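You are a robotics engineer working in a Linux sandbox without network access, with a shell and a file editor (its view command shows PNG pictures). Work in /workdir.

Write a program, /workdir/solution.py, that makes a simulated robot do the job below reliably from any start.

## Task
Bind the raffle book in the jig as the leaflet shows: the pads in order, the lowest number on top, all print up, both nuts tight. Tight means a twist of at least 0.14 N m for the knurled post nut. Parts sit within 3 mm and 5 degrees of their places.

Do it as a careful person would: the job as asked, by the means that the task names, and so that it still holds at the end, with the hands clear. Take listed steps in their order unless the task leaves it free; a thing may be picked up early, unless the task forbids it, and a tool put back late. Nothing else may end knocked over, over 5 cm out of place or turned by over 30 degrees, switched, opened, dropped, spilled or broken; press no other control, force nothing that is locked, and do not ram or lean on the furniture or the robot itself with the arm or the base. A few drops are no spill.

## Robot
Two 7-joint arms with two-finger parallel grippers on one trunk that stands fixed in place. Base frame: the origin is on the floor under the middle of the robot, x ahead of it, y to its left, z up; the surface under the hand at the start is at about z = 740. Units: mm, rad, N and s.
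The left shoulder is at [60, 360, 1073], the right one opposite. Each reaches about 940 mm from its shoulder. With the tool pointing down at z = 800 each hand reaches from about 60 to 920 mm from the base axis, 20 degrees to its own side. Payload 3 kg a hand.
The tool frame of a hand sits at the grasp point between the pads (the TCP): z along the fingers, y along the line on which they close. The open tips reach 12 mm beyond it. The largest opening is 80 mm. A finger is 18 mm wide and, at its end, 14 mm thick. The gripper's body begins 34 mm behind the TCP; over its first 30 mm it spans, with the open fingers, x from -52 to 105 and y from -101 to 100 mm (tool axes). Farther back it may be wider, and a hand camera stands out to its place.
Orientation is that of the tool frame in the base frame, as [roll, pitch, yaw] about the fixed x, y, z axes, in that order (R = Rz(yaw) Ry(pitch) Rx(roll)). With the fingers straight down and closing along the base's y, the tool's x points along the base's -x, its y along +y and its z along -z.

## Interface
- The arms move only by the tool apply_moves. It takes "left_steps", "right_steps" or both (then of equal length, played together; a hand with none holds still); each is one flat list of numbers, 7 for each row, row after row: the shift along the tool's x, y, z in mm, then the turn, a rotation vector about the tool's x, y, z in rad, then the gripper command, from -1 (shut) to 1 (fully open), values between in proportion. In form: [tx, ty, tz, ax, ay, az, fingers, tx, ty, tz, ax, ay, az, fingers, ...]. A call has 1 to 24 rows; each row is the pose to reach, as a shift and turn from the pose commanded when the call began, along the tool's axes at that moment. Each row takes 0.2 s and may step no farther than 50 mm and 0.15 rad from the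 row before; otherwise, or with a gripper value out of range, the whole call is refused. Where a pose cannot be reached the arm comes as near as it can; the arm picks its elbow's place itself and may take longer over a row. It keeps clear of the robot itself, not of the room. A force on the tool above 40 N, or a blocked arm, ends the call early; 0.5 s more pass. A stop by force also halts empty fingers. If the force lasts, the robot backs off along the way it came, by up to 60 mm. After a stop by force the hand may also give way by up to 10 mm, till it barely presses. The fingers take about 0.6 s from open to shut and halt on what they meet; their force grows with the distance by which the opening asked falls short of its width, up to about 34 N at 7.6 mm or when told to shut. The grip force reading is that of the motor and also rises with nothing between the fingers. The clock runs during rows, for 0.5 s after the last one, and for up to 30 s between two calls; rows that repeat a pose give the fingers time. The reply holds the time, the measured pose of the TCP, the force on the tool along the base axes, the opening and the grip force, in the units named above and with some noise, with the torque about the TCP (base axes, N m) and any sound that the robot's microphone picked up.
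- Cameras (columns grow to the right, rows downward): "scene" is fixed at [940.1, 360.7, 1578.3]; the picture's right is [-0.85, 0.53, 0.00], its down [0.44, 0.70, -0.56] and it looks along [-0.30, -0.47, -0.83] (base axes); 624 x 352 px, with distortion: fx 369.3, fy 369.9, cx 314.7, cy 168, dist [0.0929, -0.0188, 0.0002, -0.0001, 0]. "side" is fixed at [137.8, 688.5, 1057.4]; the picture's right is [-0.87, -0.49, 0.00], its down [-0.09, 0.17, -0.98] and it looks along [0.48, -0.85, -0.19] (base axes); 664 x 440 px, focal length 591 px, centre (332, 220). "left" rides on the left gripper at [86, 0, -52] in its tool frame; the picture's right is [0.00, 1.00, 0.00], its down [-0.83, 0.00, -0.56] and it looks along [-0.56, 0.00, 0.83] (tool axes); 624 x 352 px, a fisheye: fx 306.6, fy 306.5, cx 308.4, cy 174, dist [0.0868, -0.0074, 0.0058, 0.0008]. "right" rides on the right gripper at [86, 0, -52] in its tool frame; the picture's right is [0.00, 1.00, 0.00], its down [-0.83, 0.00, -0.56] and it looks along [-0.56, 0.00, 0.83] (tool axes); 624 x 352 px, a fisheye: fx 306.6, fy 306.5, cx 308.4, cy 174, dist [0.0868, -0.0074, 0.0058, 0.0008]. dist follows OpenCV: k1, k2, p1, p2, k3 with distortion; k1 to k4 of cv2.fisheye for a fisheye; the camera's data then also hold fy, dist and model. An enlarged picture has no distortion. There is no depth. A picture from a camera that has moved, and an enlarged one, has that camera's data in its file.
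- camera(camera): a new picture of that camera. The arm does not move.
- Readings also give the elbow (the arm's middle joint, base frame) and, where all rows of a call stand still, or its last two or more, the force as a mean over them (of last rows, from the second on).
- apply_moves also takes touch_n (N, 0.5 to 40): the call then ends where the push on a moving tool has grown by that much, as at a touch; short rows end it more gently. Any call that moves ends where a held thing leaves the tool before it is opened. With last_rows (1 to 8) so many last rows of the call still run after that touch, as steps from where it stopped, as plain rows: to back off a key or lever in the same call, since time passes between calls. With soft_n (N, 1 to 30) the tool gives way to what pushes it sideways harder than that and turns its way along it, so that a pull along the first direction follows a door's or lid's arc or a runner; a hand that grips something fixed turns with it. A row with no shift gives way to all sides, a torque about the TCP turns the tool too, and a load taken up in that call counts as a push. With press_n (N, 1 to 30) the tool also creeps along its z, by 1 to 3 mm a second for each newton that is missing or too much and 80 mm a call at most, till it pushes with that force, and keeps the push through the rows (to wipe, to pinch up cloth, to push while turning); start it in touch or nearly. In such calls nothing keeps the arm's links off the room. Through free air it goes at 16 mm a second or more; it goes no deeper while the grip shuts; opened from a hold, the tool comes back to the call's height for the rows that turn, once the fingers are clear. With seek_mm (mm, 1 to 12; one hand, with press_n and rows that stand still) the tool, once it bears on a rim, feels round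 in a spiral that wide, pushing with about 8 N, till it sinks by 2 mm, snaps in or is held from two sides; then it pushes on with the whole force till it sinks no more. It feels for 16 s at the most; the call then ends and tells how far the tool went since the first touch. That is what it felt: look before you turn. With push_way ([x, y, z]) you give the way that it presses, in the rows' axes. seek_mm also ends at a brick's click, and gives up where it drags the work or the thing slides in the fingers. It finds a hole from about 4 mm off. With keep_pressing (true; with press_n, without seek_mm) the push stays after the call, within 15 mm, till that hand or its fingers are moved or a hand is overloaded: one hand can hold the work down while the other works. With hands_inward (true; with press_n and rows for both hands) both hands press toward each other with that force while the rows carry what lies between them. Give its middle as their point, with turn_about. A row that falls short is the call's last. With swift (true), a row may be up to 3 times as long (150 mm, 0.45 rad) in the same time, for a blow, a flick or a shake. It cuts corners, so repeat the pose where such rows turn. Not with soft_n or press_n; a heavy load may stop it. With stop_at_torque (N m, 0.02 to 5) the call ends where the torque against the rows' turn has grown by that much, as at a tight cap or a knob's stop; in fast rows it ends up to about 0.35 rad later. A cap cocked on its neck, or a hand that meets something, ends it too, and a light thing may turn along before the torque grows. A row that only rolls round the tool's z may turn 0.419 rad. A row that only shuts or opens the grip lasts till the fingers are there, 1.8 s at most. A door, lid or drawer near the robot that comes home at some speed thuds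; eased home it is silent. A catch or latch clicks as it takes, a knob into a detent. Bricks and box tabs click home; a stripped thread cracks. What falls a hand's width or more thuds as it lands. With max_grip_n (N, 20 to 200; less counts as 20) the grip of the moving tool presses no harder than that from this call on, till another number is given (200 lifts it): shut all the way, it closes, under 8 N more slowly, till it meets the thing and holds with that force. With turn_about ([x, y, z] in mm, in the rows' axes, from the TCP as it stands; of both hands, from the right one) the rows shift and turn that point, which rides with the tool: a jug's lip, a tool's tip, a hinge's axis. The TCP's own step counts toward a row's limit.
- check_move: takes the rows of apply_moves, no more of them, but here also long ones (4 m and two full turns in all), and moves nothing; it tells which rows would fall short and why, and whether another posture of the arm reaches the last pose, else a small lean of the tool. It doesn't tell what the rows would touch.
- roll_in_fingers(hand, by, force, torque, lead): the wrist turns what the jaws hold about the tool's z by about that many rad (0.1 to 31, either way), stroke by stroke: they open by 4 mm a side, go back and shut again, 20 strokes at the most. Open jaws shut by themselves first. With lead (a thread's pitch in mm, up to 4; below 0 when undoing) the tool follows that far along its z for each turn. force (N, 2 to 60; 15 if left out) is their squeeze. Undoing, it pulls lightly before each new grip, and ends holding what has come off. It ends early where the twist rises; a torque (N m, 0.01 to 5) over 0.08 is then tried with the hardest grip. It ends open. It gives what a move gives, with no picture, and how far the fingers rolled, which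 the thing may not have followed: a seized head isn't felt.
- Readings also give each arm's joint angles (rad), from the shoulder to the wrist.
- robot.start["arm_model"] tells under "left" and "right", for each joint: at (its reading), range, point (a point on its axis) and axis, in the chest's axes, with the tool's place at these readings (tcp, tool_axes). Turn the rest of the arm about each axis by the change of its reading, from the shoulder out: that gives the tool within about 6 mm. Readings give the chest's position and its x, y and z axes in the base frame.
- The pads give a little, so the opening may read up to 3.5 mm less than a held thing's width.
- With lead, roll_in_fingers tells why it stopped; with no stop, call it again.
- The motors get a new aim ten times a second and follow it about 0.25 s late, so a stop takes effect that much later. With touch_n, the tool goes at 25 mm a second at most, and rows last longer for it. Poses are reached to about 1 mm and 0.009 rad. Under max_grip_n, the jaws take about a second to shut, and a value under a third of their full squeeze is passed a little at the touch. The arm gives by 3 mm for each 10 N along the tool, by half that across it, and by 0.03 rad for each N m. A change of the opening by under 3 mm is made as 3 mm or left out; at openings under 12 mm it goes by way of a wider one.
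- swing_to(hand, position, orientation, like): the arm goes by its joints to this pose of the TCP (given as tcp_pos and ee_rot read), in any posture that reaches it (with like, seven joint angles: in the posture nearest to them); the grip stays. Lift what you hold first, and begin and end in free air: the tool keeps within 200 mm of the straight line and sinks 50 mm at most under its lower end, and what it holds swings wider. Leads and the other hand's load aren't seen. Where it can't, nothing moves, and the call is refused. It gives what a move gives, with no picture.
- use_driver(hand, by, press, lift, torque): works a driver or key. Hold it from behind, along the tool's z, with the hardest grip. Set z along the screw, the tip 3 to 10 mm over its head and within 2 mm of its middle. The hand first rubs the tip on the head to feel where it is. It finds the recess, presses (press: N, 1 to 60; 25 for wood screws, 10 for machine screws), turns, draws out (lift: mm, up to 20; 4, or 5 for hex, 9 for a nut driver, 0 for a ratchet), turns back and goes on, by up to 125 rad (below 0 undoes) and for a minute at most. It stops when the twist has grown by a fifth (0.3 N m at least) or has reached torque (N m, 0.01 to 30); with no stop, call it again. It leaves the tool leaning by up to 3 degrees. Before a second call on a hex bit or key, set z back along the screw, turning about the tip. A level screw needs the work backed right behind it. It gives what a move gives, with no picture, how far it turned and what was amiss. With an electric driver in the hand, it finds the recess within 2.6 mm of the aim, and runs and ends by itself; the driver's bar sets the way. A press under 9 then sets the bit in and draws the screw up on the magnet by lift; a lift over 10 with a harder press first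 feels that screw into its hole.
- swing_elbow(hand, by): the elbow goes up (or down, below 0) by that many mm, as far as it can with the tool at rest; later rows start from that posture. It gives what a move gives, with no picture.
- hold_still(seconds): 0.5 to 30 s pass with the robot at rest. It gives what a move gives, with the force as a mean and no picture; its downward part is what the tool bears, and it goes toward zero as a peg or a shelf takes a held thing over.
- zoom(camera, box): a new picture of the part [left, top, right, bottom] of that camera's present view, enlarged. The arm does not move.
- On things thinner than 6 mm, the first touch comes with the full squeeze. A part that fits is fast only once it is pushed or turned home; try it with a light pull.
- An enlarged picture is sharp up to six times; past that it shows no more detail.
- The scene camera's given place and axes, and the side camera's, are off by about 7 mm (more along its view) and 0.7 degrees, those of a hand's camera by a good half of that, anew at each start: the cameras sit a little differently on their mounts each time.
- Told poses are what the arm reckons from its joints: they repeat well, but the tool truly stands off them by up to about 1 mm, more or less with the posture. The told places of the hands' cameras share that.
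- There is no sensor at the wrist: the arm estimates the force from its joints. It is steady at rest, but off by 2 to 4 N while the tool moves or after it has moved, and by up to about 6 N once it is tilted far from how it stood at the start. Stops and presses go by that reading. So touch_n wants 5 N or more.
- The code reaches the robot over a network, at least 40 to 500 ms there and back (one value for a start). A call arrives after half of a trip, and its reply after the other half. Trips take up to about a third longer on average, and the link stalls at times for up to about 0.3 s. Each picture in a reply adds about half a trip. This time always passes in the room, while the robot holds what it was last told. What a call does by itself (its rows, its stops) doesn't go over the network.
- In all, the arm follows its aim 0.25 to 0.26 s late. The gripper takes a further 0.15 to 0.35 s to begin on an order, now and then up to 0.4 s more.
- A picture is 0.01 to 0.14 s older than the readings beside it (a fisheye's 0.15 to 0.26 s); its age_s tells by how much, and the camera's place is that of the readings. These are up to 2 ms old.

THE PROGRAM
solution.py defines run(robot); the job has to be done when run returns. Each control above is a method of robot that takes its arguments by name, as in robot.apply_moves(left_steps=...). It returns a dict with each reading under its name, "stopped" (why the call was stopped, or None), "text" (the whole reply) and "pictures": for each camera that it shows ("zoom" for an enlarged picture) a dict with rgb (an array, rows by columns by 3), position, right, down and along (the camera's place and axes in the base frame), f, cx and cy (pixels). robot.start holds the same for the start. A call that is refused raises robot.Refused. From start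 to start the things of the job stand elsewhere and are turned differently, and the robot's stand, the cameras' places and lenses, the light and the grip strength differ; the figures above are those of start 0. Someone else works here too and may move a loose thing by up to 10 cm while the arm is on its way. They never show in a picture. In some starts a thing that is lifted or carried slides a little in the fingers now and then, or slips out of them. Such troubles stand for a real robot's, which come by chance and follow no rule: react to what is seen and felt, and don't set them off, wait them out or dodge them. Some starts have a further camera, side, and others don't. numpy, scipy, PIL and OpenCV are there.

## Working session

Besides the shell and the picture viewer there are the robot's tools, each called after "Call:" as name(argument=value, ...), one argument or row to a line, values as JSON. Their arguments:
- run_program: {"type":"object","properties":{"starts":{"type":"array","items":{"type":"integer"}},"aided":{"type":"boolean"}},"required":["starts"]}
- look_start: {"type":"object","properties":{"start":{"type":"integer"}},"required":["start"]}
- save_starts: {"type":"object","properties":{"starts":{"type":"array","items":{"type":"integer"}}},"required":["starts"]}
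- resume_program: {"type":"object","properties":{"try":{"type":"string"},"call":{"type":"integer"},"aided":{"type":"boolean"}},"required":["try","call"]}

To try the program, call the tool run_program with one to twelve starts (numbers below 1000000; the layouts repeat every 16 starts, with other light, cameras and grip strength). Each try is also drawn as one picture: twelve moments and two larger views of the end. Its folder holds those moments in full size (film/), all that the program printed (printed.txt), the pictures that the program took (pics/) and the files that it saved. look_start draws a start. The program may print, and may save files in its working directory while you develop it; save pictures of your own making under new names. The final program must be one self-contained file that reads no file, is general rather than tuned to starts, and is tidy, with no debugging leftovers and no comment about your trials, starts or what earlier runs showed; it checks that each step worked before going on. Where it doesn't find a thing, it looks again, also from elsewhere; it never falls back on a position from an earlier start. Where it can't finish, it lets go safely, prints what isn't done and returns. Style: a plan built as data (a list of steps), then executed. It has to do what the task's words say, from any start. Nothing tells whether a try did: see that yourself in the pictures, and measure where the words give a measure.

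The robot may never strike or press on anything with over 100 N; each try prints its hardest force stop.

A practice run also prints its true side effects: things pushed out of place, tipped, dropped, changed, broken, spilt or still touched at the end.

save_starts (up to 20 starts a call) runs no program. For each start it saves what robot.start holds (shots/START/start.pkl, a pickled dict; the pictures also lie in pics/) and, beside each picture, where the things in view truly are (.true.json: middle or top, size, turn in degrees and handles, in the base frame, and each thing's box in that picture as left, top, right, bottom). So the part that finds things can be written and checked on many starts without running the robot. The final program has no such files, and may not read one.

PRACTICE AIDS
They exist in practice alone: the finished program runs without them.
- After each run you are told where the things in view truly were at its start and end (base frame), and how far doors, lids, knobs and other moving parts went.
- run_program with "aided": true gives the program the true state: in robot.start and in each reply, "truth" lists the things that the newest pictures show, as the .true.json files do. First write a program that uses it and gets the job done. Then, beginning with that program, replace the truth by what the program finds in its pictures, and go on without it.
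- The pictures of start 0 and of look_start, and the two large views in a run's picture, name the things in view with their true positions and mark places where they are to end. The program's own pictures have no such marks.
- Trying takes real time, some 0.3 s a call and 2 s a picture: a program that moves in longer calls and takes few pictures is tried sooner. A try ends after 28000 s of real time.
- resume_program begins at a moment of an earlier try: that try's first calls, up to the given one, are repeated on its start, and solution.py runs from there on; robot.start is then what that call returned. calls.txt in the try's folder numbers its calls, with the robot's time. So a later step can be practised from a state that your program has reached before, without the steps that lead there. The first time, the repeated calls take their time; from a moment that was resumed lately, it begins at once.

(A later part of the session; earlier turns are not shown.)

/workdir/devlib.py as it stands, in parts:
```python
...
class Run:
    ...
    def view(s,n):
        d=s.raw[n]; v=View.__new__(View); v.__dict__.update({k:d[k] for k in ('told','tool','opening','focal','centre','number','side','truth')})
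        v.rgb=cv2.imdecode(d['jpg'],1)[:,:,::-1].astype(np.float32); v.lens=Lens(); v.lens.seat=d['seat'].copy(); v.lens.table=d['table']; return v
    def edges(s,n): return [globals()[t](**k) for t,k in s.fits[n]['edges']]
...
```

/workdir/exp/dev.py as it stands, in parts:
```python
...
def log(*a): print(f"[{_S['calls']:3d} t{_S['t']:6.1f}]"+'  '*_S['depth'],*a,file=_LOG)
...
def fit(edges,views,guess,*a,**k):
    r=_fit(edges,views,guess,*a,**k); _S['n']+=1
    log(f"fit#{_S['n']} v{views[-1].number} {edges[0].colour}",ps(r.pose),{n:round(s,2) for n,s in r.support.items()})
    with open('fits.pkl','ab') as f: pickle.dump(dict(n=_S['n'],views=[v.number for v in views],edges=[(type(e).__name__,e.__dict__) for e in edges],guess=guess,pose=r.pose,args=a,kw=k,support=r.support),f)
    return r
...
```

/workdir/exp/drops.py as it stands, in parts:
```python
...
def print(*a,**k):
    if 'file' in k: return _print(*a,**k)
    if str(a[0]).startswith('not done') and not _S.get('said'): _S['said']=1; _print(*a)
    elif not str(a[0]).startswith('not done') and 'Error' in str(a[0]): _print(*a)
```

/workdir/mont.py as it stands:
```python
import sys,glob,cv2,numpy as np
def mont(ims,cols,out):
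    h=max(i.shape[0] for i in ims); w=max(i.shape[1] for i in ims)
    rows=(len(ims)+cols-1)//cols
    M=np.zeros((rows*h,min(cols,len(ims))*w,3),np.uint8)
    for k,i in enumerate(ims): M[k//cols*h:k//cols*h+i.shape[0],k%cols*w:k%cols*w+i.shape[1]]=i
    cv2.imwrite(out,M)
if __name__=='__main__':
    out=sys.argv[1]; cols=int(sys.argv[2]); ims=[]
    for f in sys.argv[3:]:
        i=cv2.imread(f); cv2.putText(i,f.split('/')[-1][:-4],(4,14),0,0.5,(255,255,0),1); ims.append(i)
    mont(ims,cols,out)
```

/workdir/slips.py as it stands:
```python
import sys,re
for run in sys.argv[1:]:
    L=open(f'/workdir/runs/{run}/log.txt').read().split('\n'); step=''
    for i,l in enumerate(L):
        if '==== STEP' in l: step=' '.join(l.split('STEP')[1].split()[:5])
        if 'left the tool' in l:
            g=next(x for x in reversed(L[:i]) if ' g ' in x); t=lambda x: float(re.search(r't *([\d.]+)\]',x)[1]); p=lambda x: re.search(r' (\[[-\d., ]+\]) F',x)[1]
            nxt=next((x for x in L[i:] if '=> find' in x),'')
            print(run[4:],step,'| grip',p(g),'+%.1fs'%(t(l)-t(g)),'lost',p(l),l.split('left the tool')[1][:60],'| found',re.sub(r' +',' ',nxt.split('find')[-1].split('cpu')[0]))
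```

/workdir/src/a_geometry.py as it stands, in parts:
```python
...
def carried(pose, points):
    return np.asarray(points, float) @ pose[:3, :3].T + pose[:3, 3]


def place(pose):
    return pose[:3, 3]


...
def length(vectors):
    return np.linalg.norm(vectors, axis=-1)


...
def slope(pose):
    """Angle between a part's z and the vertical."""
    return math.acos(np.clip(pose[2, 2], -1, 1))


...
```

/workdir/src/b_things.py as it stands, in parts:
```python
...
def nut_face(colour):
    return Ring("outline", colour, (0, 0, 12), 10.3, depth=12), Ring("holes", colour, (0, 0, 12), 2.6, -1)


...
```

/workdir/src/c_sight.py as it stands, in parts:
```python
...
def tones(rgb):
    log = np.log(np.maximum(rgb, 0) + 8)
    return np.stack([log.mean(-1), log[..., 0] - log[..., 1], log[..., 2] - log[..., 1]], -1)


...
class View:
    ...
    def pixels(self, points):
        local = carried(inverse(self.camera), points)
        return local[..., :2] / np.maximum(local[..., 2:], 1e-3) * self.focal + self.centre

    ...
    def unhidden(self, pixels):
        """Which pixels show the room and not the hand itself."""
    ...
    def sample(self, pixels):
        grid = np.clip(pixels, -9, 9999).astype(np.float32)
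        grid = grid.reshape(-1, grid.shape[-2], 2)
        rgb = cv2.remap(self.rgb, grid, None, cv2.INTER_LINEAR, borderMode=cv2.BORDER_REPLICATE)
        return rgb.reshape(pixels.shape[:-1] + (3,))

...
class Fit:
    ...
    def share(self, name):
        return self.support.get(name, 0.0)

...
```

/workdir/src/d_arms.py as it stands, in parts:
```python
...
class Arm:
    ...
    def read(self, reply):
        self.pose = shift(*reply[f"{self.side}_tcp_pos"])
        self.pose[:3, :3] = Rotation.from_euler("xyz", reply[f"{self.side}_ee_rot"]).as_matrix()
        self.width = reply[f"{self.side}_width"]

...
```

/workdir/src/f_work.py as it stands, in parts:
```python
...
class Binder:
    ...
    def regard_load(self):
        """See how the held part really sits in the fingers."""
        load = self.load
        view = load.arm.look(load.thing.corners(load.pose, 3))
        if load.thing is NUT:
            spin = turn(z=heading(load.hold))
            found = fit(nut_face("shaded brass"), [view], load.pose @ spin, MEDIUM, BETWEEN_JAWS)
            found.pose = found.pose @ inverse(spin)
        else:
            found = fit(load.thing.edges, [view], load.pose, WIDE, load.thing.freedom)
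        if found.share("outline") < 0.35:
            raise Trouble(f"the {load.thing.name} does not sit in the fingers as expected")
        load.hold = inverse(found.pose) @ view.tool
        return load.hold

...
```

```bash
cd /workdir && for r in 104 110; do n=$(grep "STEP 9" runs/021_start$r/log.txt | sed 's/\[ *\([0-9]*\).*/\1/'); python lg.py 021_start$r 2 $n $((n+45)) | head -48; echo; done
```

```text
277 fit#75 v68 wood [605.48 -70.73 752.38] yaw -89.75 n [-0.01 0.01] {outline: 0.87, screws: 0.53}
277 fit#76 v68 red [605.79 -70.49 803.49] yaw -89.33 n [0.02 -0.11] {outline: 0.88, holes: 0.47}
277 => inspect [-0.23 0.32 -0.89] yaw 0.43 n [0.12 0.04]
277 => confirm True
277 ==== STEP 9 thread the clamp strip on the posts leaflet 874.0 table 739.9930056113753
280 fit#77 v69 steel [736.21 -122.44 751.57] yaw 102.58 n [-0.43 0.5 ] {outline: 1.0, holes: 1.0}
280 => find [736.21 -122.44 751.57] yaw 102.58 n [0. 0.]
280 => choose_grasp right [-24.81 0. 13.32] lean [0. -4.58 0. ] yaw 0 cost 2.5 open 31
283 fit#78 v70 wood [605.48 -71.03 752.38] yaw -89.73 n [-0.01 0.01] {outline: 0.7, screws: 0.59}
283 fit#79 v70 post [605.66 -70.58 752.37] yaw -89.63 n [-0.01 0.01] {posts: 1.0, tips: 1.0}
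283 => aim_point [623.15 -70.46 808.38] yaw 90.37 n [-0.01 0.01]
283 take right clamp strip
287 fit#80 v71 steel [735.9 -121.48 750.3 ] yaw 102.60 n [-1.03 -0.76] {outline: 1.0, holes: 0.97}
289 . appl r 9 ~ [741.9, -146.3, 764.2] F [1.3, 0.3, 4.9] w 31.2
290 . appl r 2 {max_grip_n: 200.0} [741.4, -145.3, 764.5] F [0.9, -0.1, 1.4] w 31.3 g 0.3 stops so far: 1, the hardest at 40 N | stopped in row 1 (right hand): the force on the tool passed its limit at 40 N (the readings are from afte
290 TROUBLE the fingers did not close on the clamp strip
290 TROUBLE the fingers did not close on the clamp strip
290 let_go thread the clamp strip on the posts
291 . appl r 2 {max_grip_n: 200.0} [741.4, -145.4, 764.4] F [0.7, 0.6, 1.7] w 43.4 g 0.1 stops so far: 1, the hardest at 40 N
292 . appl r 7 [741.8, -145.6, 871.4] F [0.5, -0.5, 0.9] w 43.4 stops so far: 1, the hardest at 40 N
293 . appl r 12 [728.7, -87.4, 935.4] F [1.3, 1.8, 0.0] w 80.0 stops so far: 1, the hardest at 40 N
294 fit#81 v72 steel [736.57 -121.94 751.54] yaw 102.64 n [-0.16 0.7 ] {outline: 1.0, holes: 1.0}
294 => find [736.57 -121.94 751.54] yaw 102.64 n [0. 0.]
294 => choose_grasp right [-24. 0. 12.8] lean [0. -0. 0.] yaw 0 cost 1.3 open 31
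295 . appl r 10 [622.7, -94.0, 871.3] F [1.9, 0.2, 1.5] w 80.0 stops so far: 1, the hardest at 40 N
296 . appl r 2 [622.7, -94.0, 859.7] F [0.6, -0.3, 0.6] w 80.0 stops so far: 1, the hardest at 40 N
297 fit#82 v73 wood [605.61 -71.84 752.46] yaw -89.68 n [-0.01 0.01] {outline: 0.61, screws: 0.66}
297 fit#83 v73 post [605.81 -71.48 752.46] yaw -89.63 n [-0.01 0.01] {posts: 1.0, tips: 1.0}
297 => aim_point [623.3 -71.36 808.46] yaw 90.37 n [-0.01 0.01]
297 take right clamp strip
298 . appl r 2 [622.9, -94.5, 871.1] F [0.2, 0.2, 0.1] w 31.3 stops so far: 1, the hardest at 40 N
299 . appl r 5 [741.9, -145.9, 870.9] F [0.0, -0.2, 1.6] w 31.3 stops so far: 1, the hardest at 40 N
300 . appl r 3 [742.1, -145.8, 814.0] F [1.1, -0.1, 1.2] w 31.3 stops so far: 1, the hardest at 40 N
301 fit#84 v74 steel [736.7 -121.71 750.3 ] yaw 102.71 n [-0.28 -0.56] {outline: 1.0, holes: 0.97}
302 . appl r 3 [742.1, -145.6, 786.8] F [0.3, 0.1, 1.4] w 31.3 stops so far: 1, the hardest at 40 N
303 . appl r 8 ~ [742.1, -145.1, 763.8] F [1.3, 0.0, 2.0] w 31.3 stops so far: 1, the hardest at 40 N | stopped in row 8 TOUCH
304 . appl r 2 [742.0, -145.1, 764.8] F [0.9, 0.1, 1.7] w 31.3 stops so far: 1, the hardest at 40 N
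305 . appl r 2 {max_grip_n: 200.0} [742.1, -145.1, 764.8] F [0.9, 0.1, 1.7] w 16.8 g 37.1 stops so far: 1, the hardest at 40 N
306 . appl r 4 [742.0, -145.1, 784.8] F [1.0, 0.1, 0.1] w 16.8 stops so far: 1, the hardest at 40 N
307 . appl r 3 [741.7, -145.0, 854.7] F [0.9, -0.2, 2.2] w 16.8 stops so far: 1, the hardest at 40 N
308 . appl r 5 [623.8, -95.3, 854.7] F [1.3, 0.2, 0.8] w 16.8 stops so far: 1, the hardest at 40 N
309 fit#85 v75 steel [623.53 -70.82 840.08] yaw 90.95 n [0.38 0.03] {outline: 0.89, holes: 0.97}
309 => regard_load [-24.49 0.24 14.61] lean [0.11 0.38 0. ] yaw -0.28
309 slide_down_posts thread the clamp strip on the posts
310 . appl r 2 [622.7, -95.3, 844.6] F [1.4, 0.2, 2.9] w 16.8 stops so far: 1, the hardest at 40 N
311 . appl r 10 ~ [623.6, -95.4, 831.0] F [0.3, -0.1, 1.0] w 16.8 stops so far: 1, the hardest at 40 N
312 fit#86 v76 steel [623.37 -70.42 816.9 ] yaw 90.45 n [-0.26 0.1 ] {outline: 0.92, holes: 0.59}
312 => regard_load [-25.01 -0.1 14.05] lean [0.23 0.3 0. ] yaw -0.23

275 fit#74 v67 wood [604.01 -71.47 751.48] yaw -90.36 n [-0.01 -0.02] {outline: 0.87, screws: 0.53}
275 fit#75 v67 red [603.8 -70.58 802.26] yaw -90.35 n [-0.16 -0.22] {outline: 0.88, holes: 0.19}
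275 => inspect [-0.9 -0.21 -1.23] yaw 0.01 n [0.2 -0.15]
275 => confirm True
275 ==== STEP 9 thread the clamp strip on the posts leaflet 880.0 table 740.14318842633
278 fit#76 v68 steel [721.35 -34.84 751.73] yaw 73.86 n [-3.32 2.11] {outline: 1.0, holes: 0.78}
278 => find [721.35 -34.84 751.73] yaw 73.86 n [-3.32 2.11]
278 => choose_grasp left [58. -0. 12.8] lean [0. 0. 0.] yaw 180 cost 4.2 open 31
278 take left clamp strip
282 fit#77 v69 steel [721.82 -35.76 751.21] yaw 74.73 n [-0.03 0.27] {outline: 1.0, holes: 1.0}
284 . appl l 9 ~ [737.4, 19.8, 764.6] F [-0.1, -0.1, 0.1] w 30.4
285 . appl l 2 {max_grip_n: 200.0} [737.4, 19.9, 764.6] F [-0.1, 0.1, 0.2] w 17.1 g 31.1
287 fit#78 v70 steel [721.82 -36.51 770.46] yaw 74.37 n [0.14 0.32] {outline: 1.0, holes: 0.97}
287 => regard_load [58.72 0.29 14.59] lean [-0.14 -0.23 -0. ] yaw -179.88
287 set_aside thread the clamp strip on the posts
287 => free_spot [450. -130. 740.14] yaw 89.70 n [0. 0.]
291 . appl l 4 ~ [450.0, -71.8, 763.6] F [0.4, 1.0, 0.4] w 17.1
292 . appl l 7 ~ [450.5, -71.7, 753.3] F [0.3, -0.1, 0.1] w 17.1
293 . appl l 2 {max_grip_n: 200.0} [450.6, -71.6, 753.4] F [0.3, -0.2, 0.5] w 31.1 g 0.0
298 fit#79 v71 steel [449.45 -128. 738.36] yaw 89.08 n [-0.01 -0.31] {outline: 1.0, holes: 1.0}
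298 => find [449.45 -128. 738.36] yaw 89.08 n [0. 0.]
298 => choose_grasp right [-8. 0. 12.8] lean [0. -0. 0.] yaw 0 cost 0.0 open 31
301 fit#80 v72 wood [604.17 -71.28 751.48] yaw -90.36 n [-0.01 -0.02] {outline: 0.6, screws: 0.7}
301 fit#81 v72 post [603.75 -71.62 751.48] yaw -90.37 n [-0.01 -0.02] {posts: 1.0, tips: 1.0}
301 => aim_point [621.24 -71.75 807.48] yaw 89.63 n [-0.01 -0.02]
301 take right clamp strip
305 fit#82 v73 steel [449.12 -129.36 738.13] yaw 89.17 n [0.06 -0.57] {outline: 1.0, holes: 1.0}
307 . appl r 9 ~ [448.6, -137.2, 751.8] F [-1.1, -3.6, -0.3] w 30.4 stopped in row 9 TOUCH
309 . appl r 2 {max_grip_n: 200.0} [448.7, -137.1, 753.0] F [-0.9, -3.2, -1.0] w 0.0 g 24.3
309 TROUBLE the fingers did not close on the clamp strip
309 TROUBLE the fingers did not close on the clamp strip
309 let_go thread the clamp strip on the posts
310 . appl r 2 {max_grip_n: 200.0} [448.7, -137.1, 753.0] F [-1.1, -3.2, -1.1] w 11.9 g 0.1
313 fit#83 v74 steel [525.06 -146.65 738.21] yaw 88.20 n [-2.51 1.04] {outline: 1.0, holes: 0.66}
313 => find [525.06 -146.65 738.21] yaw 88.20 n [-2.51 1.04]
313 => choose_grasp right [-50. -0.46 13.19] lean [2.58 -0. 0. ] yaw -0 cost 5.5 open 31
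313 take right clamp strip
316 fit#84 v75 steel [524.55 -147.02 738.17] yaw 88.53 n [0.03 -0.54] {outline: 1.0, holes: 1.0}
318 . appl r 8 ~ [523.7, -197.1, 753.3] F [-0.7, -1.7, 1.0] w 31.1 stopped in row 8 TOUCH
320 . appl r 2 {max_grip_n: 200.0} [523.7, -196.8, 754.3] F [-0.2, -0.7, 0.1] w 17.5 g 31.1
```

```bash
cd /workdir && cat t6.py show.py devlib.py; python slips.py 021_start10{1,3,6,7} 021_start110
```

```text
from devlib import *
import sys
R=Run(sys.argv[1]); mm=float(sys.argv[2]); ims=[]
for a in sys.argv[3:]:
    n=int(a); f=R.fits[n]; v=R.view(f['views'][-1]); E=R.edges(n)
    e=E[0]; p=carried(f['pose'],np.array(getattr(e,'foot',None) or e.middle)+[0,0,getattr(e,'height',0)/2])
    im=crop(v,p,mm,300,[(E,f['pose'],(255,255,0))]); cv2.putText(im,f"#{n} v{v.number}",(5,20),0,.6,(0,255,255),2); ims.append(im)
mont(ims,6,'v/a.png')
from devlib import *
import sys
R=Run(sys.argv[1]); size=int(sys.argv[2]); ims=[]
for a in sys.argv[3:]:
    if a[0]=='v': im=draw(R.view(int(a[1:])),[]); cv2.putText(im,a,(5,20),0,.6,(0,255,255),2)
    else: im=R.show(int(a))
    ims.append(cv2.resize(im,(size,size),interpolation=cv2.INTER_AREA))
mont(ims,min(len(ims),max(1,1900//size)),'v/a.png')
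import glob,pickle,time
exec(''.join(open(f).read() for f in sorted(glob.glob('/workdir/src/[a-y]_*.py'))))
np.set_printoptions(precision=2,suppress=True,linewidth=220)
from mont import mont
def draw(view,items,k=1):
    im=cv2.resize(np.clip(view.rgb,0,255).astype(np.uint8)[:,:,::-1],None,fx=k,fy=k,interpolation=cv2.INTER_CUBIC).copy()
    for edges,pose,col in items:
        eye=carried(inverse(pose),place(view.camera))
        for e in edges:
            t=e.trace(eye)
            for u in view.pixels(carried(pose,t[:,0])):
                if abs(u).max()<5000: cv2.circle(im,tuple(((u+.5)*k*16-8).round().astype(int).tolist()),14,col,-1,cv2.LINE_AA,4)
    return im
def ps(T): return f"{place(T)} yaw {math.degrees(heading(T)):.2f} n {T[:2,2]*57.3}"
def views_of(path,side,lens=None):
    lens=lens or Lens(); out={}
    for l in pickle.load(open(path,'rb')):
        if l['side']!=side: continue
        v=View.__new__(View); v.__dict__.update(l); v.rgb=v.rgb.astype(np.float32); v.lens=lens
        if lens.table is None: lens.table=table_tone(v.rgb)
        out[l['tag']]=v
    return out
def stream(path):
    with open(path,'rb') as f:
        while True:
            try: yield pickle.load(f)
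            except EOFError: return
class Run:
    def __init__(s,name):
        s.raw={d['number']:d for d in stream(f'/workdir/runs/{name}/views.pkl')}; s.fits={d['n']:d for d in stream(f'/workdir/runs/{name}/fits.pkl')}
    def view(s,n):
        d=s.raw[n]; v=View.__new__(View); v.__dict__.update({k:d[k] for k in ('told','tool','opening','focal','centre','number','side','truth')})
        v.rgb=cv2.imdecode(d['jpg'],1)[:,:,::-1].astype(np.float32); v.lens=Lens(); v.lens.seat=d['seat'].copy(); v.lens.table=d['table']; return v
    def edges(s,n): return [globals()[t](**k) for t,k in s.fits[n]['edges']]
    def show(s,n,k=1):
        f=s.fits[n]; im=draw(s.view(f['views'][-1]),[(s.edges(n),f['pose'],(255,255,0))],k); cv2.putText(im,f"#{n} v{f['views'][-1]}",(5,20),0,.6,(0,255,255),2); return im
def crop(v,p,mm,size=400,items=()):
    c=v.pixels(np.array([p]))[0]; r=mm*v.focal/carried(inverse(v.camera),p)[2]; k=size/2/r
    w=View.__new__(View); w.__dict__.update(v.__dict__); w.focal=v.focal*k; w.centre=(v.centre-c)*k+size/2
    w.rgb=cv2.warpAffine(v.rgb,np.array([[k,0,size/2-k*c[0]],[0,k,size/2-k*c[1]]]),(size,size),flags=cv2.INTER_CUBIC)
    return draw(w,items)
start101 8 thread the cover on | grip [719.7, -285.0, 766.2] +5.3s lost [604.6, -28.1, 854.0] ; the commanded pose is now the measured one | found  [604.35 -18.36 817.23] yaw -89.71 n [-26.39 -0.05] 
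start103 8 thread the cover on | grip [720.8, -341.9, 764.5] +2.9s lost [720.8, -341.6, 853.7] ; the commanded pose is now the measured one | found  [ 720.5 -334.71 751.11] yaw -91.79 n [0. 0.] 
start106 10 put a nut on | grip [814.3, 29.0, 755.0] +2.9s lost [814.4, 28.9, 855.2] ; the commanded pose is now the measured one | found  [706.52 44.97 743.19] yaw -0.00 n [0. 0.] 
start107 3 thread the blue pad | grip [725.9, 215.7, 764.5] +3.2s lost [725.9, 215.5, 853.9] ; the commanded pose is now the measured one | found  [723.36 208.71 752.49] yaw -104.73 n [0. 0.] 
start107 6 thread the yellow pad | grip [714.4, -267.9, 764.8] +1.5s lost [714.6, -267.8, 784.8] ; the commanded pose is now the measured one | found  [ 715.42 -260.48 752.35] yaw -96.68 n [0. 0.] 
start107 9 thread the clamp strip | grip [510.9, -28.9, 752.2] +3.1s lost [510.2, -29.1, 853.9] ; the commanded pose is now the measured one | found  [511.07 -24.06 738.71] yaw 94.28 n [3.06 2.88] 
start110 10 put a nut on | grip [605.1, -199.6, 753.8] +3.5s lost [604.3, -199.6, 853.9] ; the commanded pose is now the measured one | found  [ 578. -229.75 742.62] yaw -0.00 n [0. 0.] 
```

```bash
cd /workdir && python show.py 021_start101 470 137 138 140 142
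```

```text
(no output)
```

View /workdir/v/a.png

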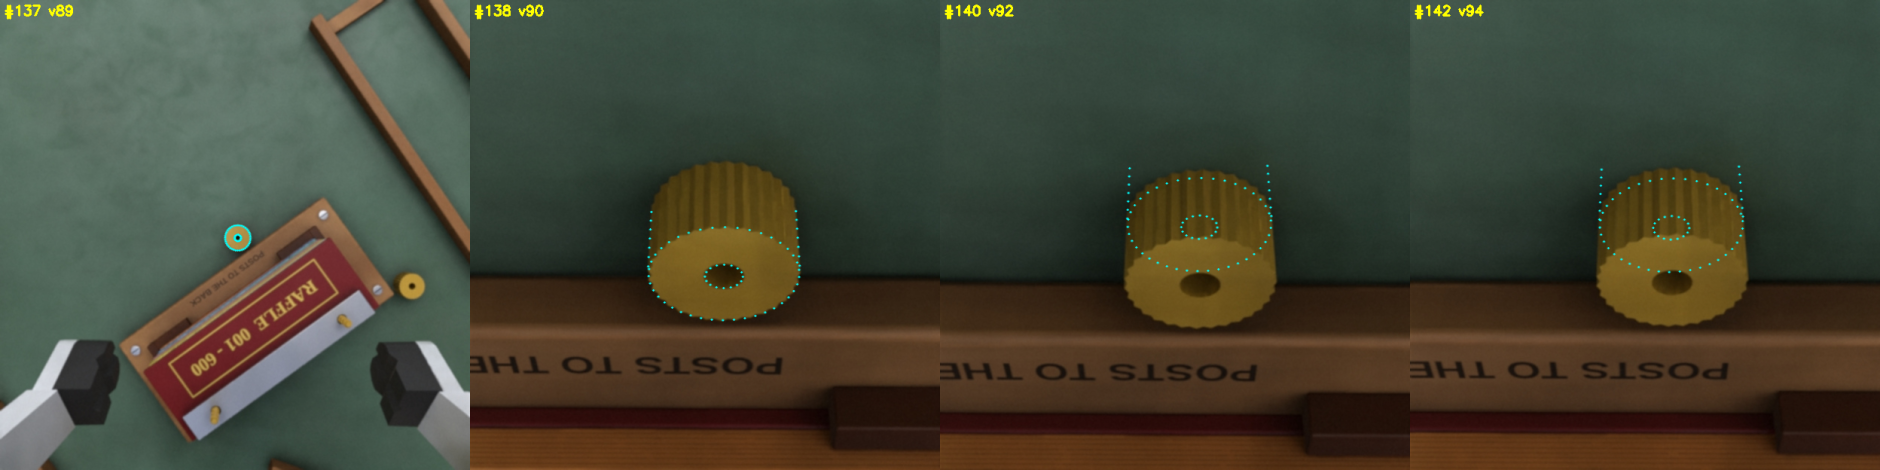

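```bash
cd /workdir && python show.py 021_start104 620 77 80 84 && grep -n "passed its limit" runs/021_start104/log.txt | cut -c1-600; python lg.py 021_start111 1 440 470 | grep -B3 -A3 "no longer" | head -20
```

```text
459:[290 t 493.3]      . appl r 2 {'max_grip_n': 200.0} [741.4, -145.3, 764.5] F [0.9, -0.1, 1.4] w 31.3 g 0.3 stops so far: 1, the hardest at 40 N | stopped in row 1 (right hand): the force on the tool passed its limit at 40 N (the readings are from after the stop); the commanded pose is now the measured one
```

View /workdir/v/a.png

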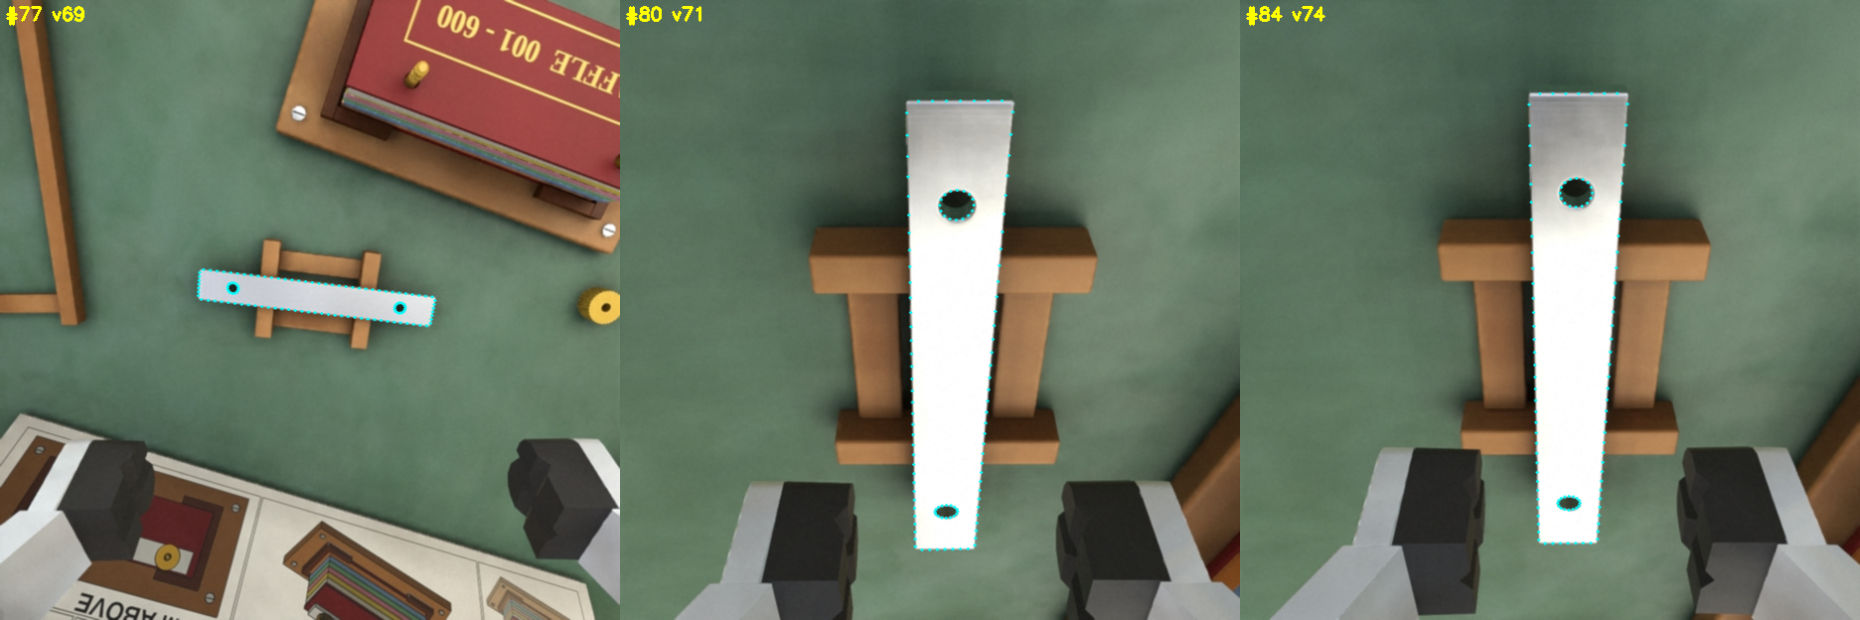

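```bash
cd /workdir && cat > t10.py <<'EOF'
# rectified faces of leaves as found from above
from devlib import *
import re,sys,os
def finds(run):
    L=open(f'runs/{run}/log.txt').read().split('\n'); out=[]; last=[]
    for l in L:
        m=re.search(r'fit#(\d+) v(\d+) (\w+) (\[.*?\])',l)
        if m: last.append((int(m[1]),m[3],m[4]))
        m=re.search(r'=> find (\[.*?\])',l)
        if m:
            c=[x for x in last if x[2]==m[1]]
            if c and c[-1][1] not in('brass','steel'): out.append(c[-1][:2])
    return out
def face(v,pose,th):
    g=np.stack(np.meshgrid(np.arange(-75,75.1,.5),np.arange(27.5,-27.6,-.5)),-1); p=np.dstack([g,np.full(g.shape[:2],th)])
    px=v.pixels(carried(pose,p)); return v.sample(px),v.unhidden(px)
if __name__=='__main__':
    data=[]
    for run in sorted(os.listdir('runs')):
        if run[:3] not in('017','019','020','021'): continue
        R=Run(run)
        for n,col in finds(run):
            f=R.fits[n]
            if any(t=='Rod' for t,k in f['edges']): continue
            v=R.view(f['views'][-1]); th=f['edges'][0][1]['middle'][2]
            word='cover' if col=='red' else col
            T=[t for t in (v.truth or []) if word in t['name']]
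            im,ok=face(v,f['pose'],th)
            data.append(dict(run=run,n=n,col=col,im=im.astype(np.uint8),ok=ok,tilt=T[0].get('tilt') if T else None,slope=math.degrees(slope(f['pose']))))
    pickle.dump(data,open('v/faces.pkl','wb')); print(len(data),sum((d['tilt'] or 0)>90 for d in data))
EOF
time python t10.py
```

```text
349 62
real	0m3.568s
user	0m3.309s
sys	0m0.322s
```

```bash
cd /workdir && cat > t11.py <<'EOF'
from devlib import *
import random
D=pickle.load(open('v/faces.pkl','rb')); random.seed(1)
F=[d for d in D if (d['tilt'] or 0)>90]; U=[d for d in D if not (d['tilt'] or 0)>90]
seen=set(); S=[]
for d in F:
    if (d['run'],d['col']) not in seen: seen.add((d['run'],d['col'])); S.append(d)
S=S[:12]+random.sample(U,30)
ims=[]
for d in S:
    im=d['im'][:,:,::-1].copy(); cv2.putText(im,f"{d['run'][2:].replace('_start',':')} {d['n']} {d['tilt']}",(3,105),0,.4,(0,0,0),1); ims.append(im)
rows=[np.hstack(ims[i:i+6]) for i in range(0,42,6)]
cv2.imwrite('v/a.png',np.vstack(rows))
EOF
python t11.py
```

```text
Traceback (most recent call last):
  File "/workdir/t11.py", line 13, in <module>
    cv2.imwrite('v/a.png',np.vstack(rows))
                          ~~~~~~~~~^^^^^^
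ValueError: all the input array dimensions except for the concatenation axis must match exactly, but along dimension 1, the array at index 0 has size 1806 and the array at index 6 has size 1204
```

View /workdir/v/a.png

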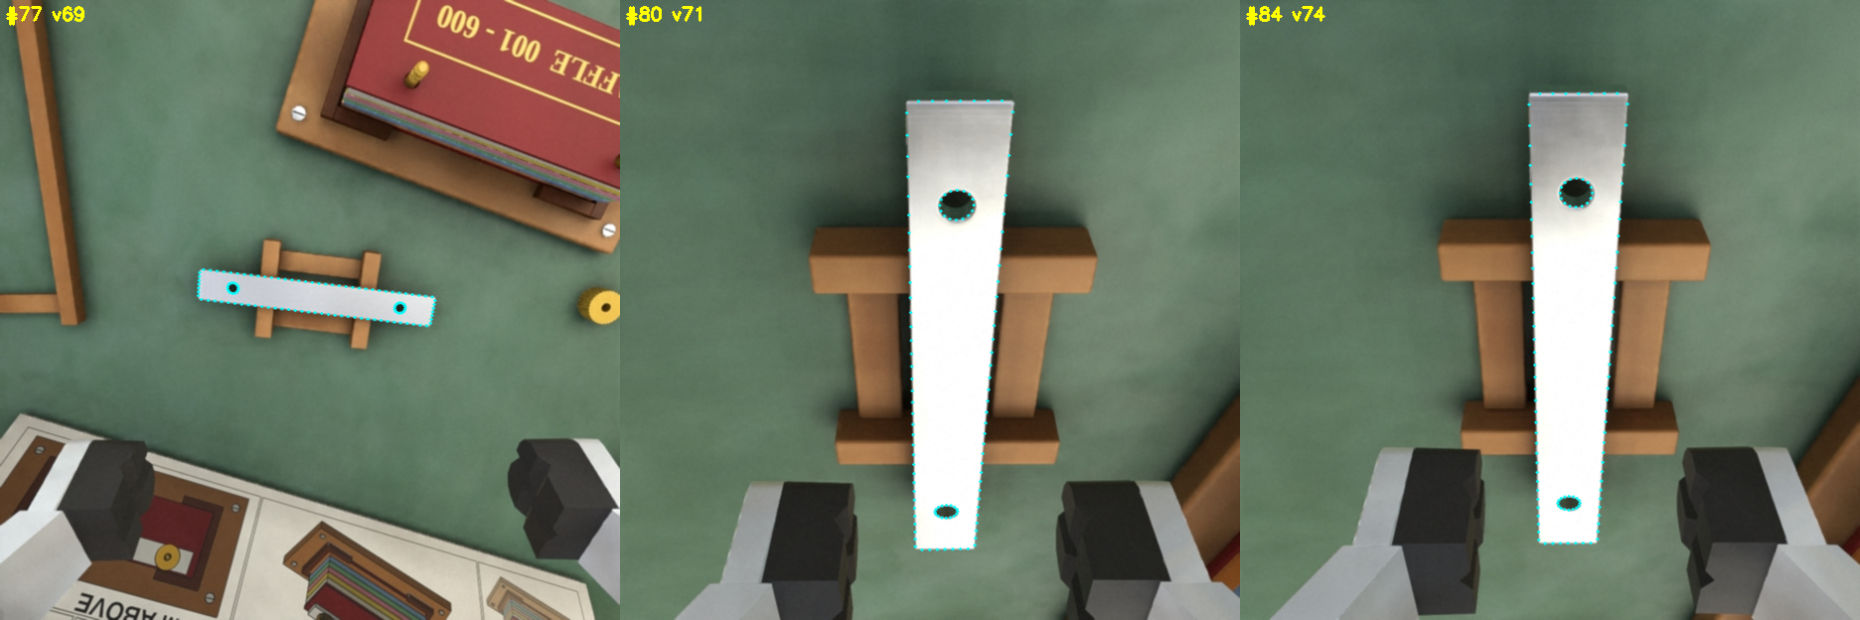

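```bash
cd /workdir && sed -i 's/S=S\[:12\]+random.sample(U,30)/S=S[:12]; S+=random.sample(U,42-len(S))/' t11.py && python t11.py
```

```text
(no output)
```

View /workdir/v/a.png

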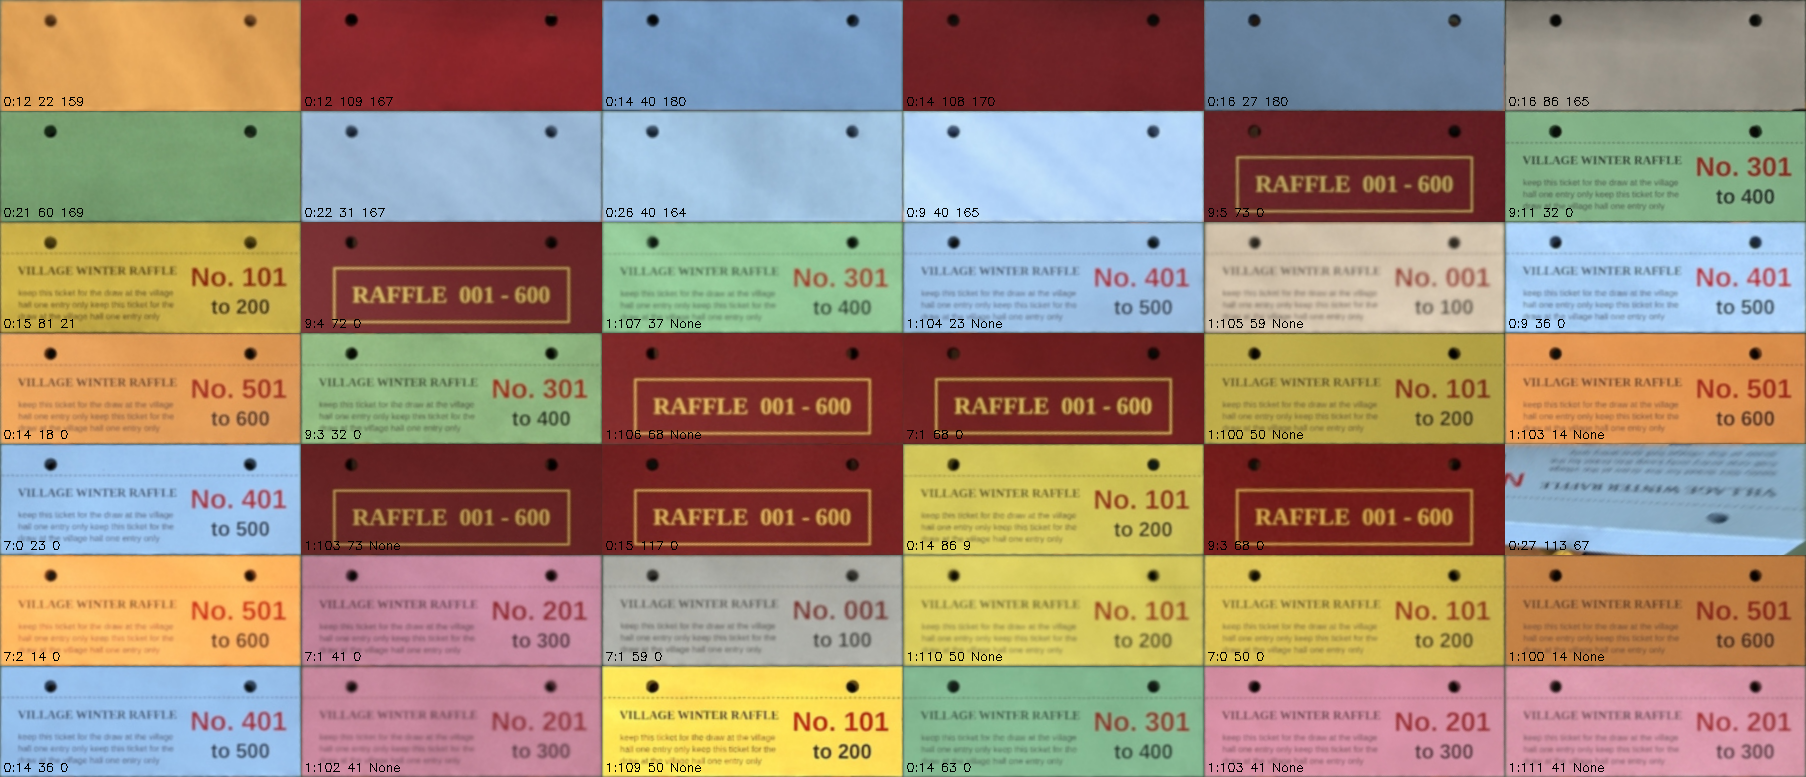

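```bash
cd /workdir && cat > t12.py <<'EOF'
from devlib import *
D=pickle.load(open('v/faces.pkl','rb'))
out={0:[],1:[]}
for d in D:
    b=tones(d['im'].astype(np.float32))[...,0][44:96:4,20:281:4]   # y 5.5..-20.5, x -65..65, 2 mm
    m=np.percentile(abs(np.diff(b,axis=0)),85)
    out[int((d['tilt'] or 0)>90)].append((round(float(m),3),d['run'][2:],d['n'],d['col'],d['tilt']))
print('up',sorted(out[0])[:14]); print('down',sorted(out[1])[-8:])
EOF
python t12.py
cat > t13.py <<'EOF'
# weak single-view fits: does a brightened view mend them?
from devlib import *
import os,copy
from multiprocessing import Pool
def job(run):
    R=Run(run); L=open(f'runs/{run}/log.txt').read().split('\n'); out=[]
    import re
    ctx=''
    for l in L:
        m=re.search(r'\] +(find|take|regard_load|inspect|aim_point|calibrate)\b',l)
        if m: ctx=m[1]
        m=re.search(r'fit#(\d+) v(\d+) ([\w ]+?) \[',l)
        if not m or ctx not in('take','regard_load','inspect') or m[3] in('wood','post'): continue
        f=R.fits[int(m[1])]
        nut='brass' in m[3]
        if not nut and f['support'].get('outline',0)>0.55: continue
        v=R.view(f['views'][-1]); E=R.edges(f['n']); res=[]
        if m[3]=='shaded brass': E=nut_face('brass')
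        for gain in (1,1.5,2.2):
            w=copy.copy(v); w.rgb=v.rgb*gain
            r=fit(E,[w],f['guess'],*f['args'],**f['kw']); res.append((round(r.share('outline'),2),round(r.weakest,2),round(float(length(place(r.pose)-place(f['pose']))),1)))
        out.append((run[2:],f['n'],ctx,m[3],round(f['support'].get('outline',0),2),res))
    return out
if __name__=='__main__':
    runs=[r for r in sorted(os.listdir('runs')) if r[:3] in('017','019','020','021')]
    out=sum(Pool(8).map(job,runs),[]); pickle.dump(out,open('v/t13.pkl','wb')); print(len(out))
    for o in out:
        if o[5][0][0]<0.6 or o[4]<0.6: print(*o)
EOF
nproc; time python t13.py | sed "s/[(),']//g" | head -90
```

```text
up [(0.063, '0_start27', 187, 'blue', 67), (0.088, '0_start27', 179, 'blue', 67), (0.094, '0_start7', 125, 'yellow', 48), (0.101, '0_start27', 113, 'blue', 67), (0.104, '0_start27', 316, 'blue', 67), (0.117, '0_start7', 92, 'yellow', 48), (0.119, '0_start27', 360, 'blue', 67), (0.125, '0_start7', 130, 'yellow', 48), (0.129, '1_start102', 23, 'blue', None), (0.131, '0_start7', 102, 'yellow', 48), (0.131, '0_start7', 116, 'yellow', 48), (0.132, '0_start22', 27, 'blue', 0), (0.133, '0_start27', 186, 'blue', 67), (0.133, '0_start27', 217, 'blue', 67)]
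down [(0.019, '0_start12', 124, 'red', 167), (0.02, '0_start12', 109, 'red', 167), (0.02, '0_start12', 127, 'red', 167), (0.02, '0_start12', 133, 'red', 167), (0.02, '0_start21', 66, 'green', 169), (0.021, '0_start12', 115, 'red', 167), (0.021, '0_start12', 130, 'red', 167), (0.022, '0_start14', 108, 'red', 170)]
2
393
7_start0 93 regard_load brass 0.4 [0.4 0.4 0.0 0.82 0.64 4.8 0.9 0.86 5.2]
7_start0 146 regard_load brass 0.42 [0.45 0.45 0.1 0.78 0.64 3.1 0.93 0.57 6.0]
7_start0 151 regard_load brass 0.23 [0.23 0.23 0.0 0.72 0.71 9.4 0.85 0.43 12.2]
7_start0 156 regard_load brass 0.42 [0.4 0.4 0.0 0.8 0.64 4.6 0.9 0.71 6.4]
7_start0 161 regard_load brass 0.38 [0.38 0.38 0.1 0.85 0.57 6.2 0.9 0.64 6.2]
7_start0 172 regard_load brass 0.4 [0.4 0.4 0.5 0.93 0.21 6.1 0.97 0.29 6.2]
7_start0 177 regard_load brass 0.35 [0.35 0.35 0.0 0.4 0.4 0.5 1.0 0.5 12.4]
7_start1 89 regard_load brass 0.07 [0.07 0.06 0.0 0.9 0.57 23.6 0.95 0.57 23.6]
9_start10 86 regard_load shaded brass 0.93 [0.17 0.17 0.2 0.88 0.88 0.0 0.88 0.88 0.0]
9_start10 96 inspect brass 0.25 [0.25 0.12 0.0 0.25 0.12 0.1 0.25 0.12 0.0]
9_start10 98 inspect brass 0.28 [0.28 0.12 0.0 0.28 0.12 0.5 0.28 0.12 0.0]
9_start10 100 inspect brass 0.25 [0.25 0.12 0.2 0.25 0.12 0.0 0.28 0.12 0.0]
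9_start10 102 inspect brass 0.28 [0.28 0.12 0.0 0.25 0.12 0.1 0.3 0.12 0.0]
9_start10 104 inspect brass 0.25 [0.25 0.12 0.2 0.25 0.12 0.1 0.25 0.12 0.1]
9_start10 106 inspect brass 0.25 [0.25 0.12 0.0 0.25 0.12 0.0 0.28 0.12 0.1]
9_start10 108 inspect brass 0.28 [0.28 0.12 0.0 0.28 0.12 0.4 0.28 0.12 0.3]
9_start10 110 inspect brass 0.25 [0.25 0.12 0.0 0.25 0.12 0.1 0.28 0.12 0.1]
9_start10 112 inspect brass 0.25 [0.25 0.12 0.1 0.25 0.12 0.0 0.3 0.12 0.1]
9_start10 114 inspect brass 0.25 [0.25 0.12 0.0 0.25 0.12 0.0 0.28 0.12 0.1]
9_start11 134 inspect brass 0.28 [0.3 0.25 0.1 1.0 0.81 17.7 1.0 0.81 17.7]
9_start11 136 inspect brass 0.3 [0.3 0.25 0.2 1.0 0.81 17.5 1.0 0.81 17.5]
9_start11 138 inspect brass 1.0 [0.28 0.28 17.6 1.0 0.81 0.0 0.42 0.25 6.3]
9_start3 88 regard_load shaded brass 0.95 [0.33 0.19 0.1 1.0 1.0 0.1 0.95 0.95 0.0]
9_start4 105 regard_load shaded brass 0.78 [0.28 0.0 0.8 0.6 0.6 0.1 0.62 0.62 0.1]
9_start5 18 regard_load orange 0.48 [0.48 0.48 0.0 0.49 0.49 0.0 0.51 0.51 0.0]
9_start5 78 regard_load red 0.45 [0.84 0.5 46.7 0.4 0.28 42.6 0.29 0.03 32.5]
9_start5 80 regard_load red 0.45 [0.45 0.34 6.3 0.44 0.44 4.0 0.31 0.28 2.2]
9_start5 81 regard_load red 0.47 [0.78 0.78 0.4 0.69 0.69 0.7 0.21 0.16 23.8]
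9_start5 103 inspect brass 0.3 [0.28 0.12 0.0 0.28 0.12 0.1 0.17 0.14 19.1]
9_start5 105 inspect brass 0.28 [0.28 0.12 0.2 0.28 0.12 0.2 0.33 0.25 23.2]
9_start5 107 inspect brass 0.28 [0.28 0.12 0.2 0.28 0.12 0.3 1.0 0.79 22.1]
9_start5 109 inspect brass 0.28 [0.28 0.12 0.1 0.28 0.12 0.0 0.72 0.62 23.3]
9_start5 111 inspect brass 0.3 [0.33 0.12 0.1 0.3 0.12 0.1 0.68 0.68 22.9]
9_start5 113 inspect brass 0.28 [0.28 0.12 0.1 0.28 0.12 0.2 0.97 0.93 21.9]
9_start5 115 inspect brass 0.38 [0.28 0.12 1.6 0.3 0.12 1.3 0.25 0.21 27.0]
9_start5 117 inspect brass 0.35 [0.35 0.12 0.1 0.4 0.12 0.1 0.1 0.1 19.5]
9_start5 119 inspect brass 0.25 [0.25 0.12 0.2 0.25 0.12 0.1 0.33 0.21 26.3]
9_start5 121 inspect brass 0.28 [0.28 0.12 0.1 0.28 0.12 0.1 1.0 0.93 21.9]
9_start8 18 regard_load orange 0.5 [0.47 0.47 0.0 0.51 0.51 0.1 0.23 0.19 10.2]
9_start8 36 regard_load green 0.54 [0.55 0.5 0.0 0.72 0.72 0.1 0.44 0.0 11.8]
9_start8 95 regard_load shaded brass 0.93 [0.0 0.0 0.1 0.8 0.8 0.0 0.82 0.82 0.0]
9_start8 96 regard_load shaded brass 0.95 [0.23 0.0 0.3 0.78 0.78 0.0 0.85 0.85 0.1]
9_start8 112 regard_load shaded brass 0.93 [0.03 0.0 0.1 0.82 0.82 0.0 0.85 0.85 0.0]
9_start8 113 regard_load shaded brass 0.97 [0.28 0.0 0.1 0.78 0.78 0.1 0.78 0.78 0.0]
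0_start16 45 regard_load green 0.48 [0.49 0.49 0.0 0.78 0.78 0.4 0.43 0.0 13.7]
0_start16 46 regard_load green 0.53 [0.54 0.41 0.0 0.77 0.77 0.5 0.6 0.0 54.0]
0_start21 32 regard_load orange 0.51 [0.52 0.52 0.0 0.51 0.51 0.0 0.57 0.57 0.1]
0_start21 34 regard_load orange 0.53 [0.52 0.52 0.0 0.53 0.53 0.0 0.49 0.0 13.7]
0_start27 189 take blue 0.2 [0.2 0.2 2.4 0.2 0.2 9.2 0.2 0.2 8.5]
0_start27 318 take blue 0.24 [0.16 0.16 15.1 0.32 0.25 4.1 0.29 0.28 5.4]
0_start7 94 take yellow 0.43 [0.45 0.19 0.4 0.39 0.31 1.8 0.3 0.3 4.7]
0_start7 99 take yellow 0.44 [0.41 0.25 2.2 0.48 0.44 13.8 0.46 0.41 9.4]
0_start7 104 take yellow 0.44 [0.41 0.22 5.6 0.38 0.38 6.3 0.43 0.43 0.1]
0_start7 111 take yellow 0.46 [0.45 0.09 10.3 0.4 0.22 50.3 0.38 0.38 18.3]
0_start7 118 take yellow 0.38 [0.38 0.34 5.7 0.28 0.28 21.7 0.3 0.3 16.0]
0_start7 132 take yellow 0.46 [0.46 0.19 0.3 0.52 0.31 1.6 0.49 0.38 0.8]
0_start7 135 take yellow 0.43 [0.42 0.06 1.6 0.4 0.34 9.1 0.29 0.29 9.4]
1_start101 138 take brass 0.35 [0.33 0.12 0.0 1.0 1.0 0.1 0.4 0.14 16.6]
1_start101 140 take brass 0.0 [0.0 0.0 0.2 0.97 0.97 10.8 0.95 0.95 10.8]
1_start101 142 take brass 0.05 [0.0 0.0 0.4 0.97 0.97 10.3 0.4 0.07 27.0]
1_start101 144 take brass 0.0 [0.0 0.0 0.3 0.97 0.97 11.0 0.57 0.07 26.5]
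1_start101 146 take brass 0.0 [0.0 0.0 0.4 0.97 0.97 11.5 0.35 0.14 28.0]
1_start101 148 take brass 0.0 [0.0 0.0 0.0 0.97 0.97 11.5 0.4 0.0 29.0]
1_start101 150 take brass 0.03 [0.03 0.03 0.0 0.97 0.97 10.4 0.47 0.07 27.1]
1_start101 152 take brass 0.0 [0.0 0.0 1.0 0.97 0.97 10.8 0.95 0.95 10.8]
1_start101 154 take brass 0.05 [0.0 0.0 0.4 0.97 0.97 11.9 0.42 0.0 28.3]
1_start102 92 regard_load shaded brass 0.8 [0.57 0.25 0.1 0.68 0.68 0.1 0.82 0.82 0.1]
1_start104 96 regard_load shaded brass 0.9 [0.05 0.0 0.1 0.95 0.95 0.0 0.95 0.95 0.0]
1_start104 97 regard_load shaded brass 0.93 [0.23 0.19 0.2 0.95 0.95 0.0 0.95 0.95 0.0]
1_start104 112 regard_load shaded brass 0.82 [0.07 0.07 0.1 0.93 0.93 0.1 0.93 0.93 0.1]
1_start104 113 regard_load shaded brass 0.85 [0.1 0.1 0.1 0.97 0.97 0.1 1.0 1.0 0.2]
1_start105 10 regard_load red 0.42 [0.43 0.43 0.1 0.45 0.45 0.1 0.45 0.45 0.2]
1_start106 73 regard_load red 0.52 [0.53 0.16 1.9 0.45 0.25 22.9 0.43 0.0 11.1]
1_start106 75 regard_load red 0.49 [0.52 0.09 13.5 0.48 0.22 15.5 0.38 0.0 13.5]
1_start106 88 regard_load shaded brass 0.9 [0.17 0.0 0.1 0.8 0.56 0.1 0.95 0.94 0.1]
1_start106 93 regard_load shaded brass 0.95 [0.55 0.0 0.1 0.95 0.95 0.0 0.97 0.97 0.0]
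1_start108 89 regard_load shaded brass 0.95 [0.2 0.06 0.1 1.0 1.0 0.0 0.95 0.95 0.1]
1_start111 88 regard_load shaded brass 0.95 [0.35 0.35 0.0 0.8 0.8 0.0 0.88 0.88 0.0]
1_start111 105 take brass 0.0 [0.0 0.0 0.0 0.0 0.0 0.0 0.0 0.0 0.0]
real	0m21.427s
user	0m41.448s
sys	0m0.452s
```

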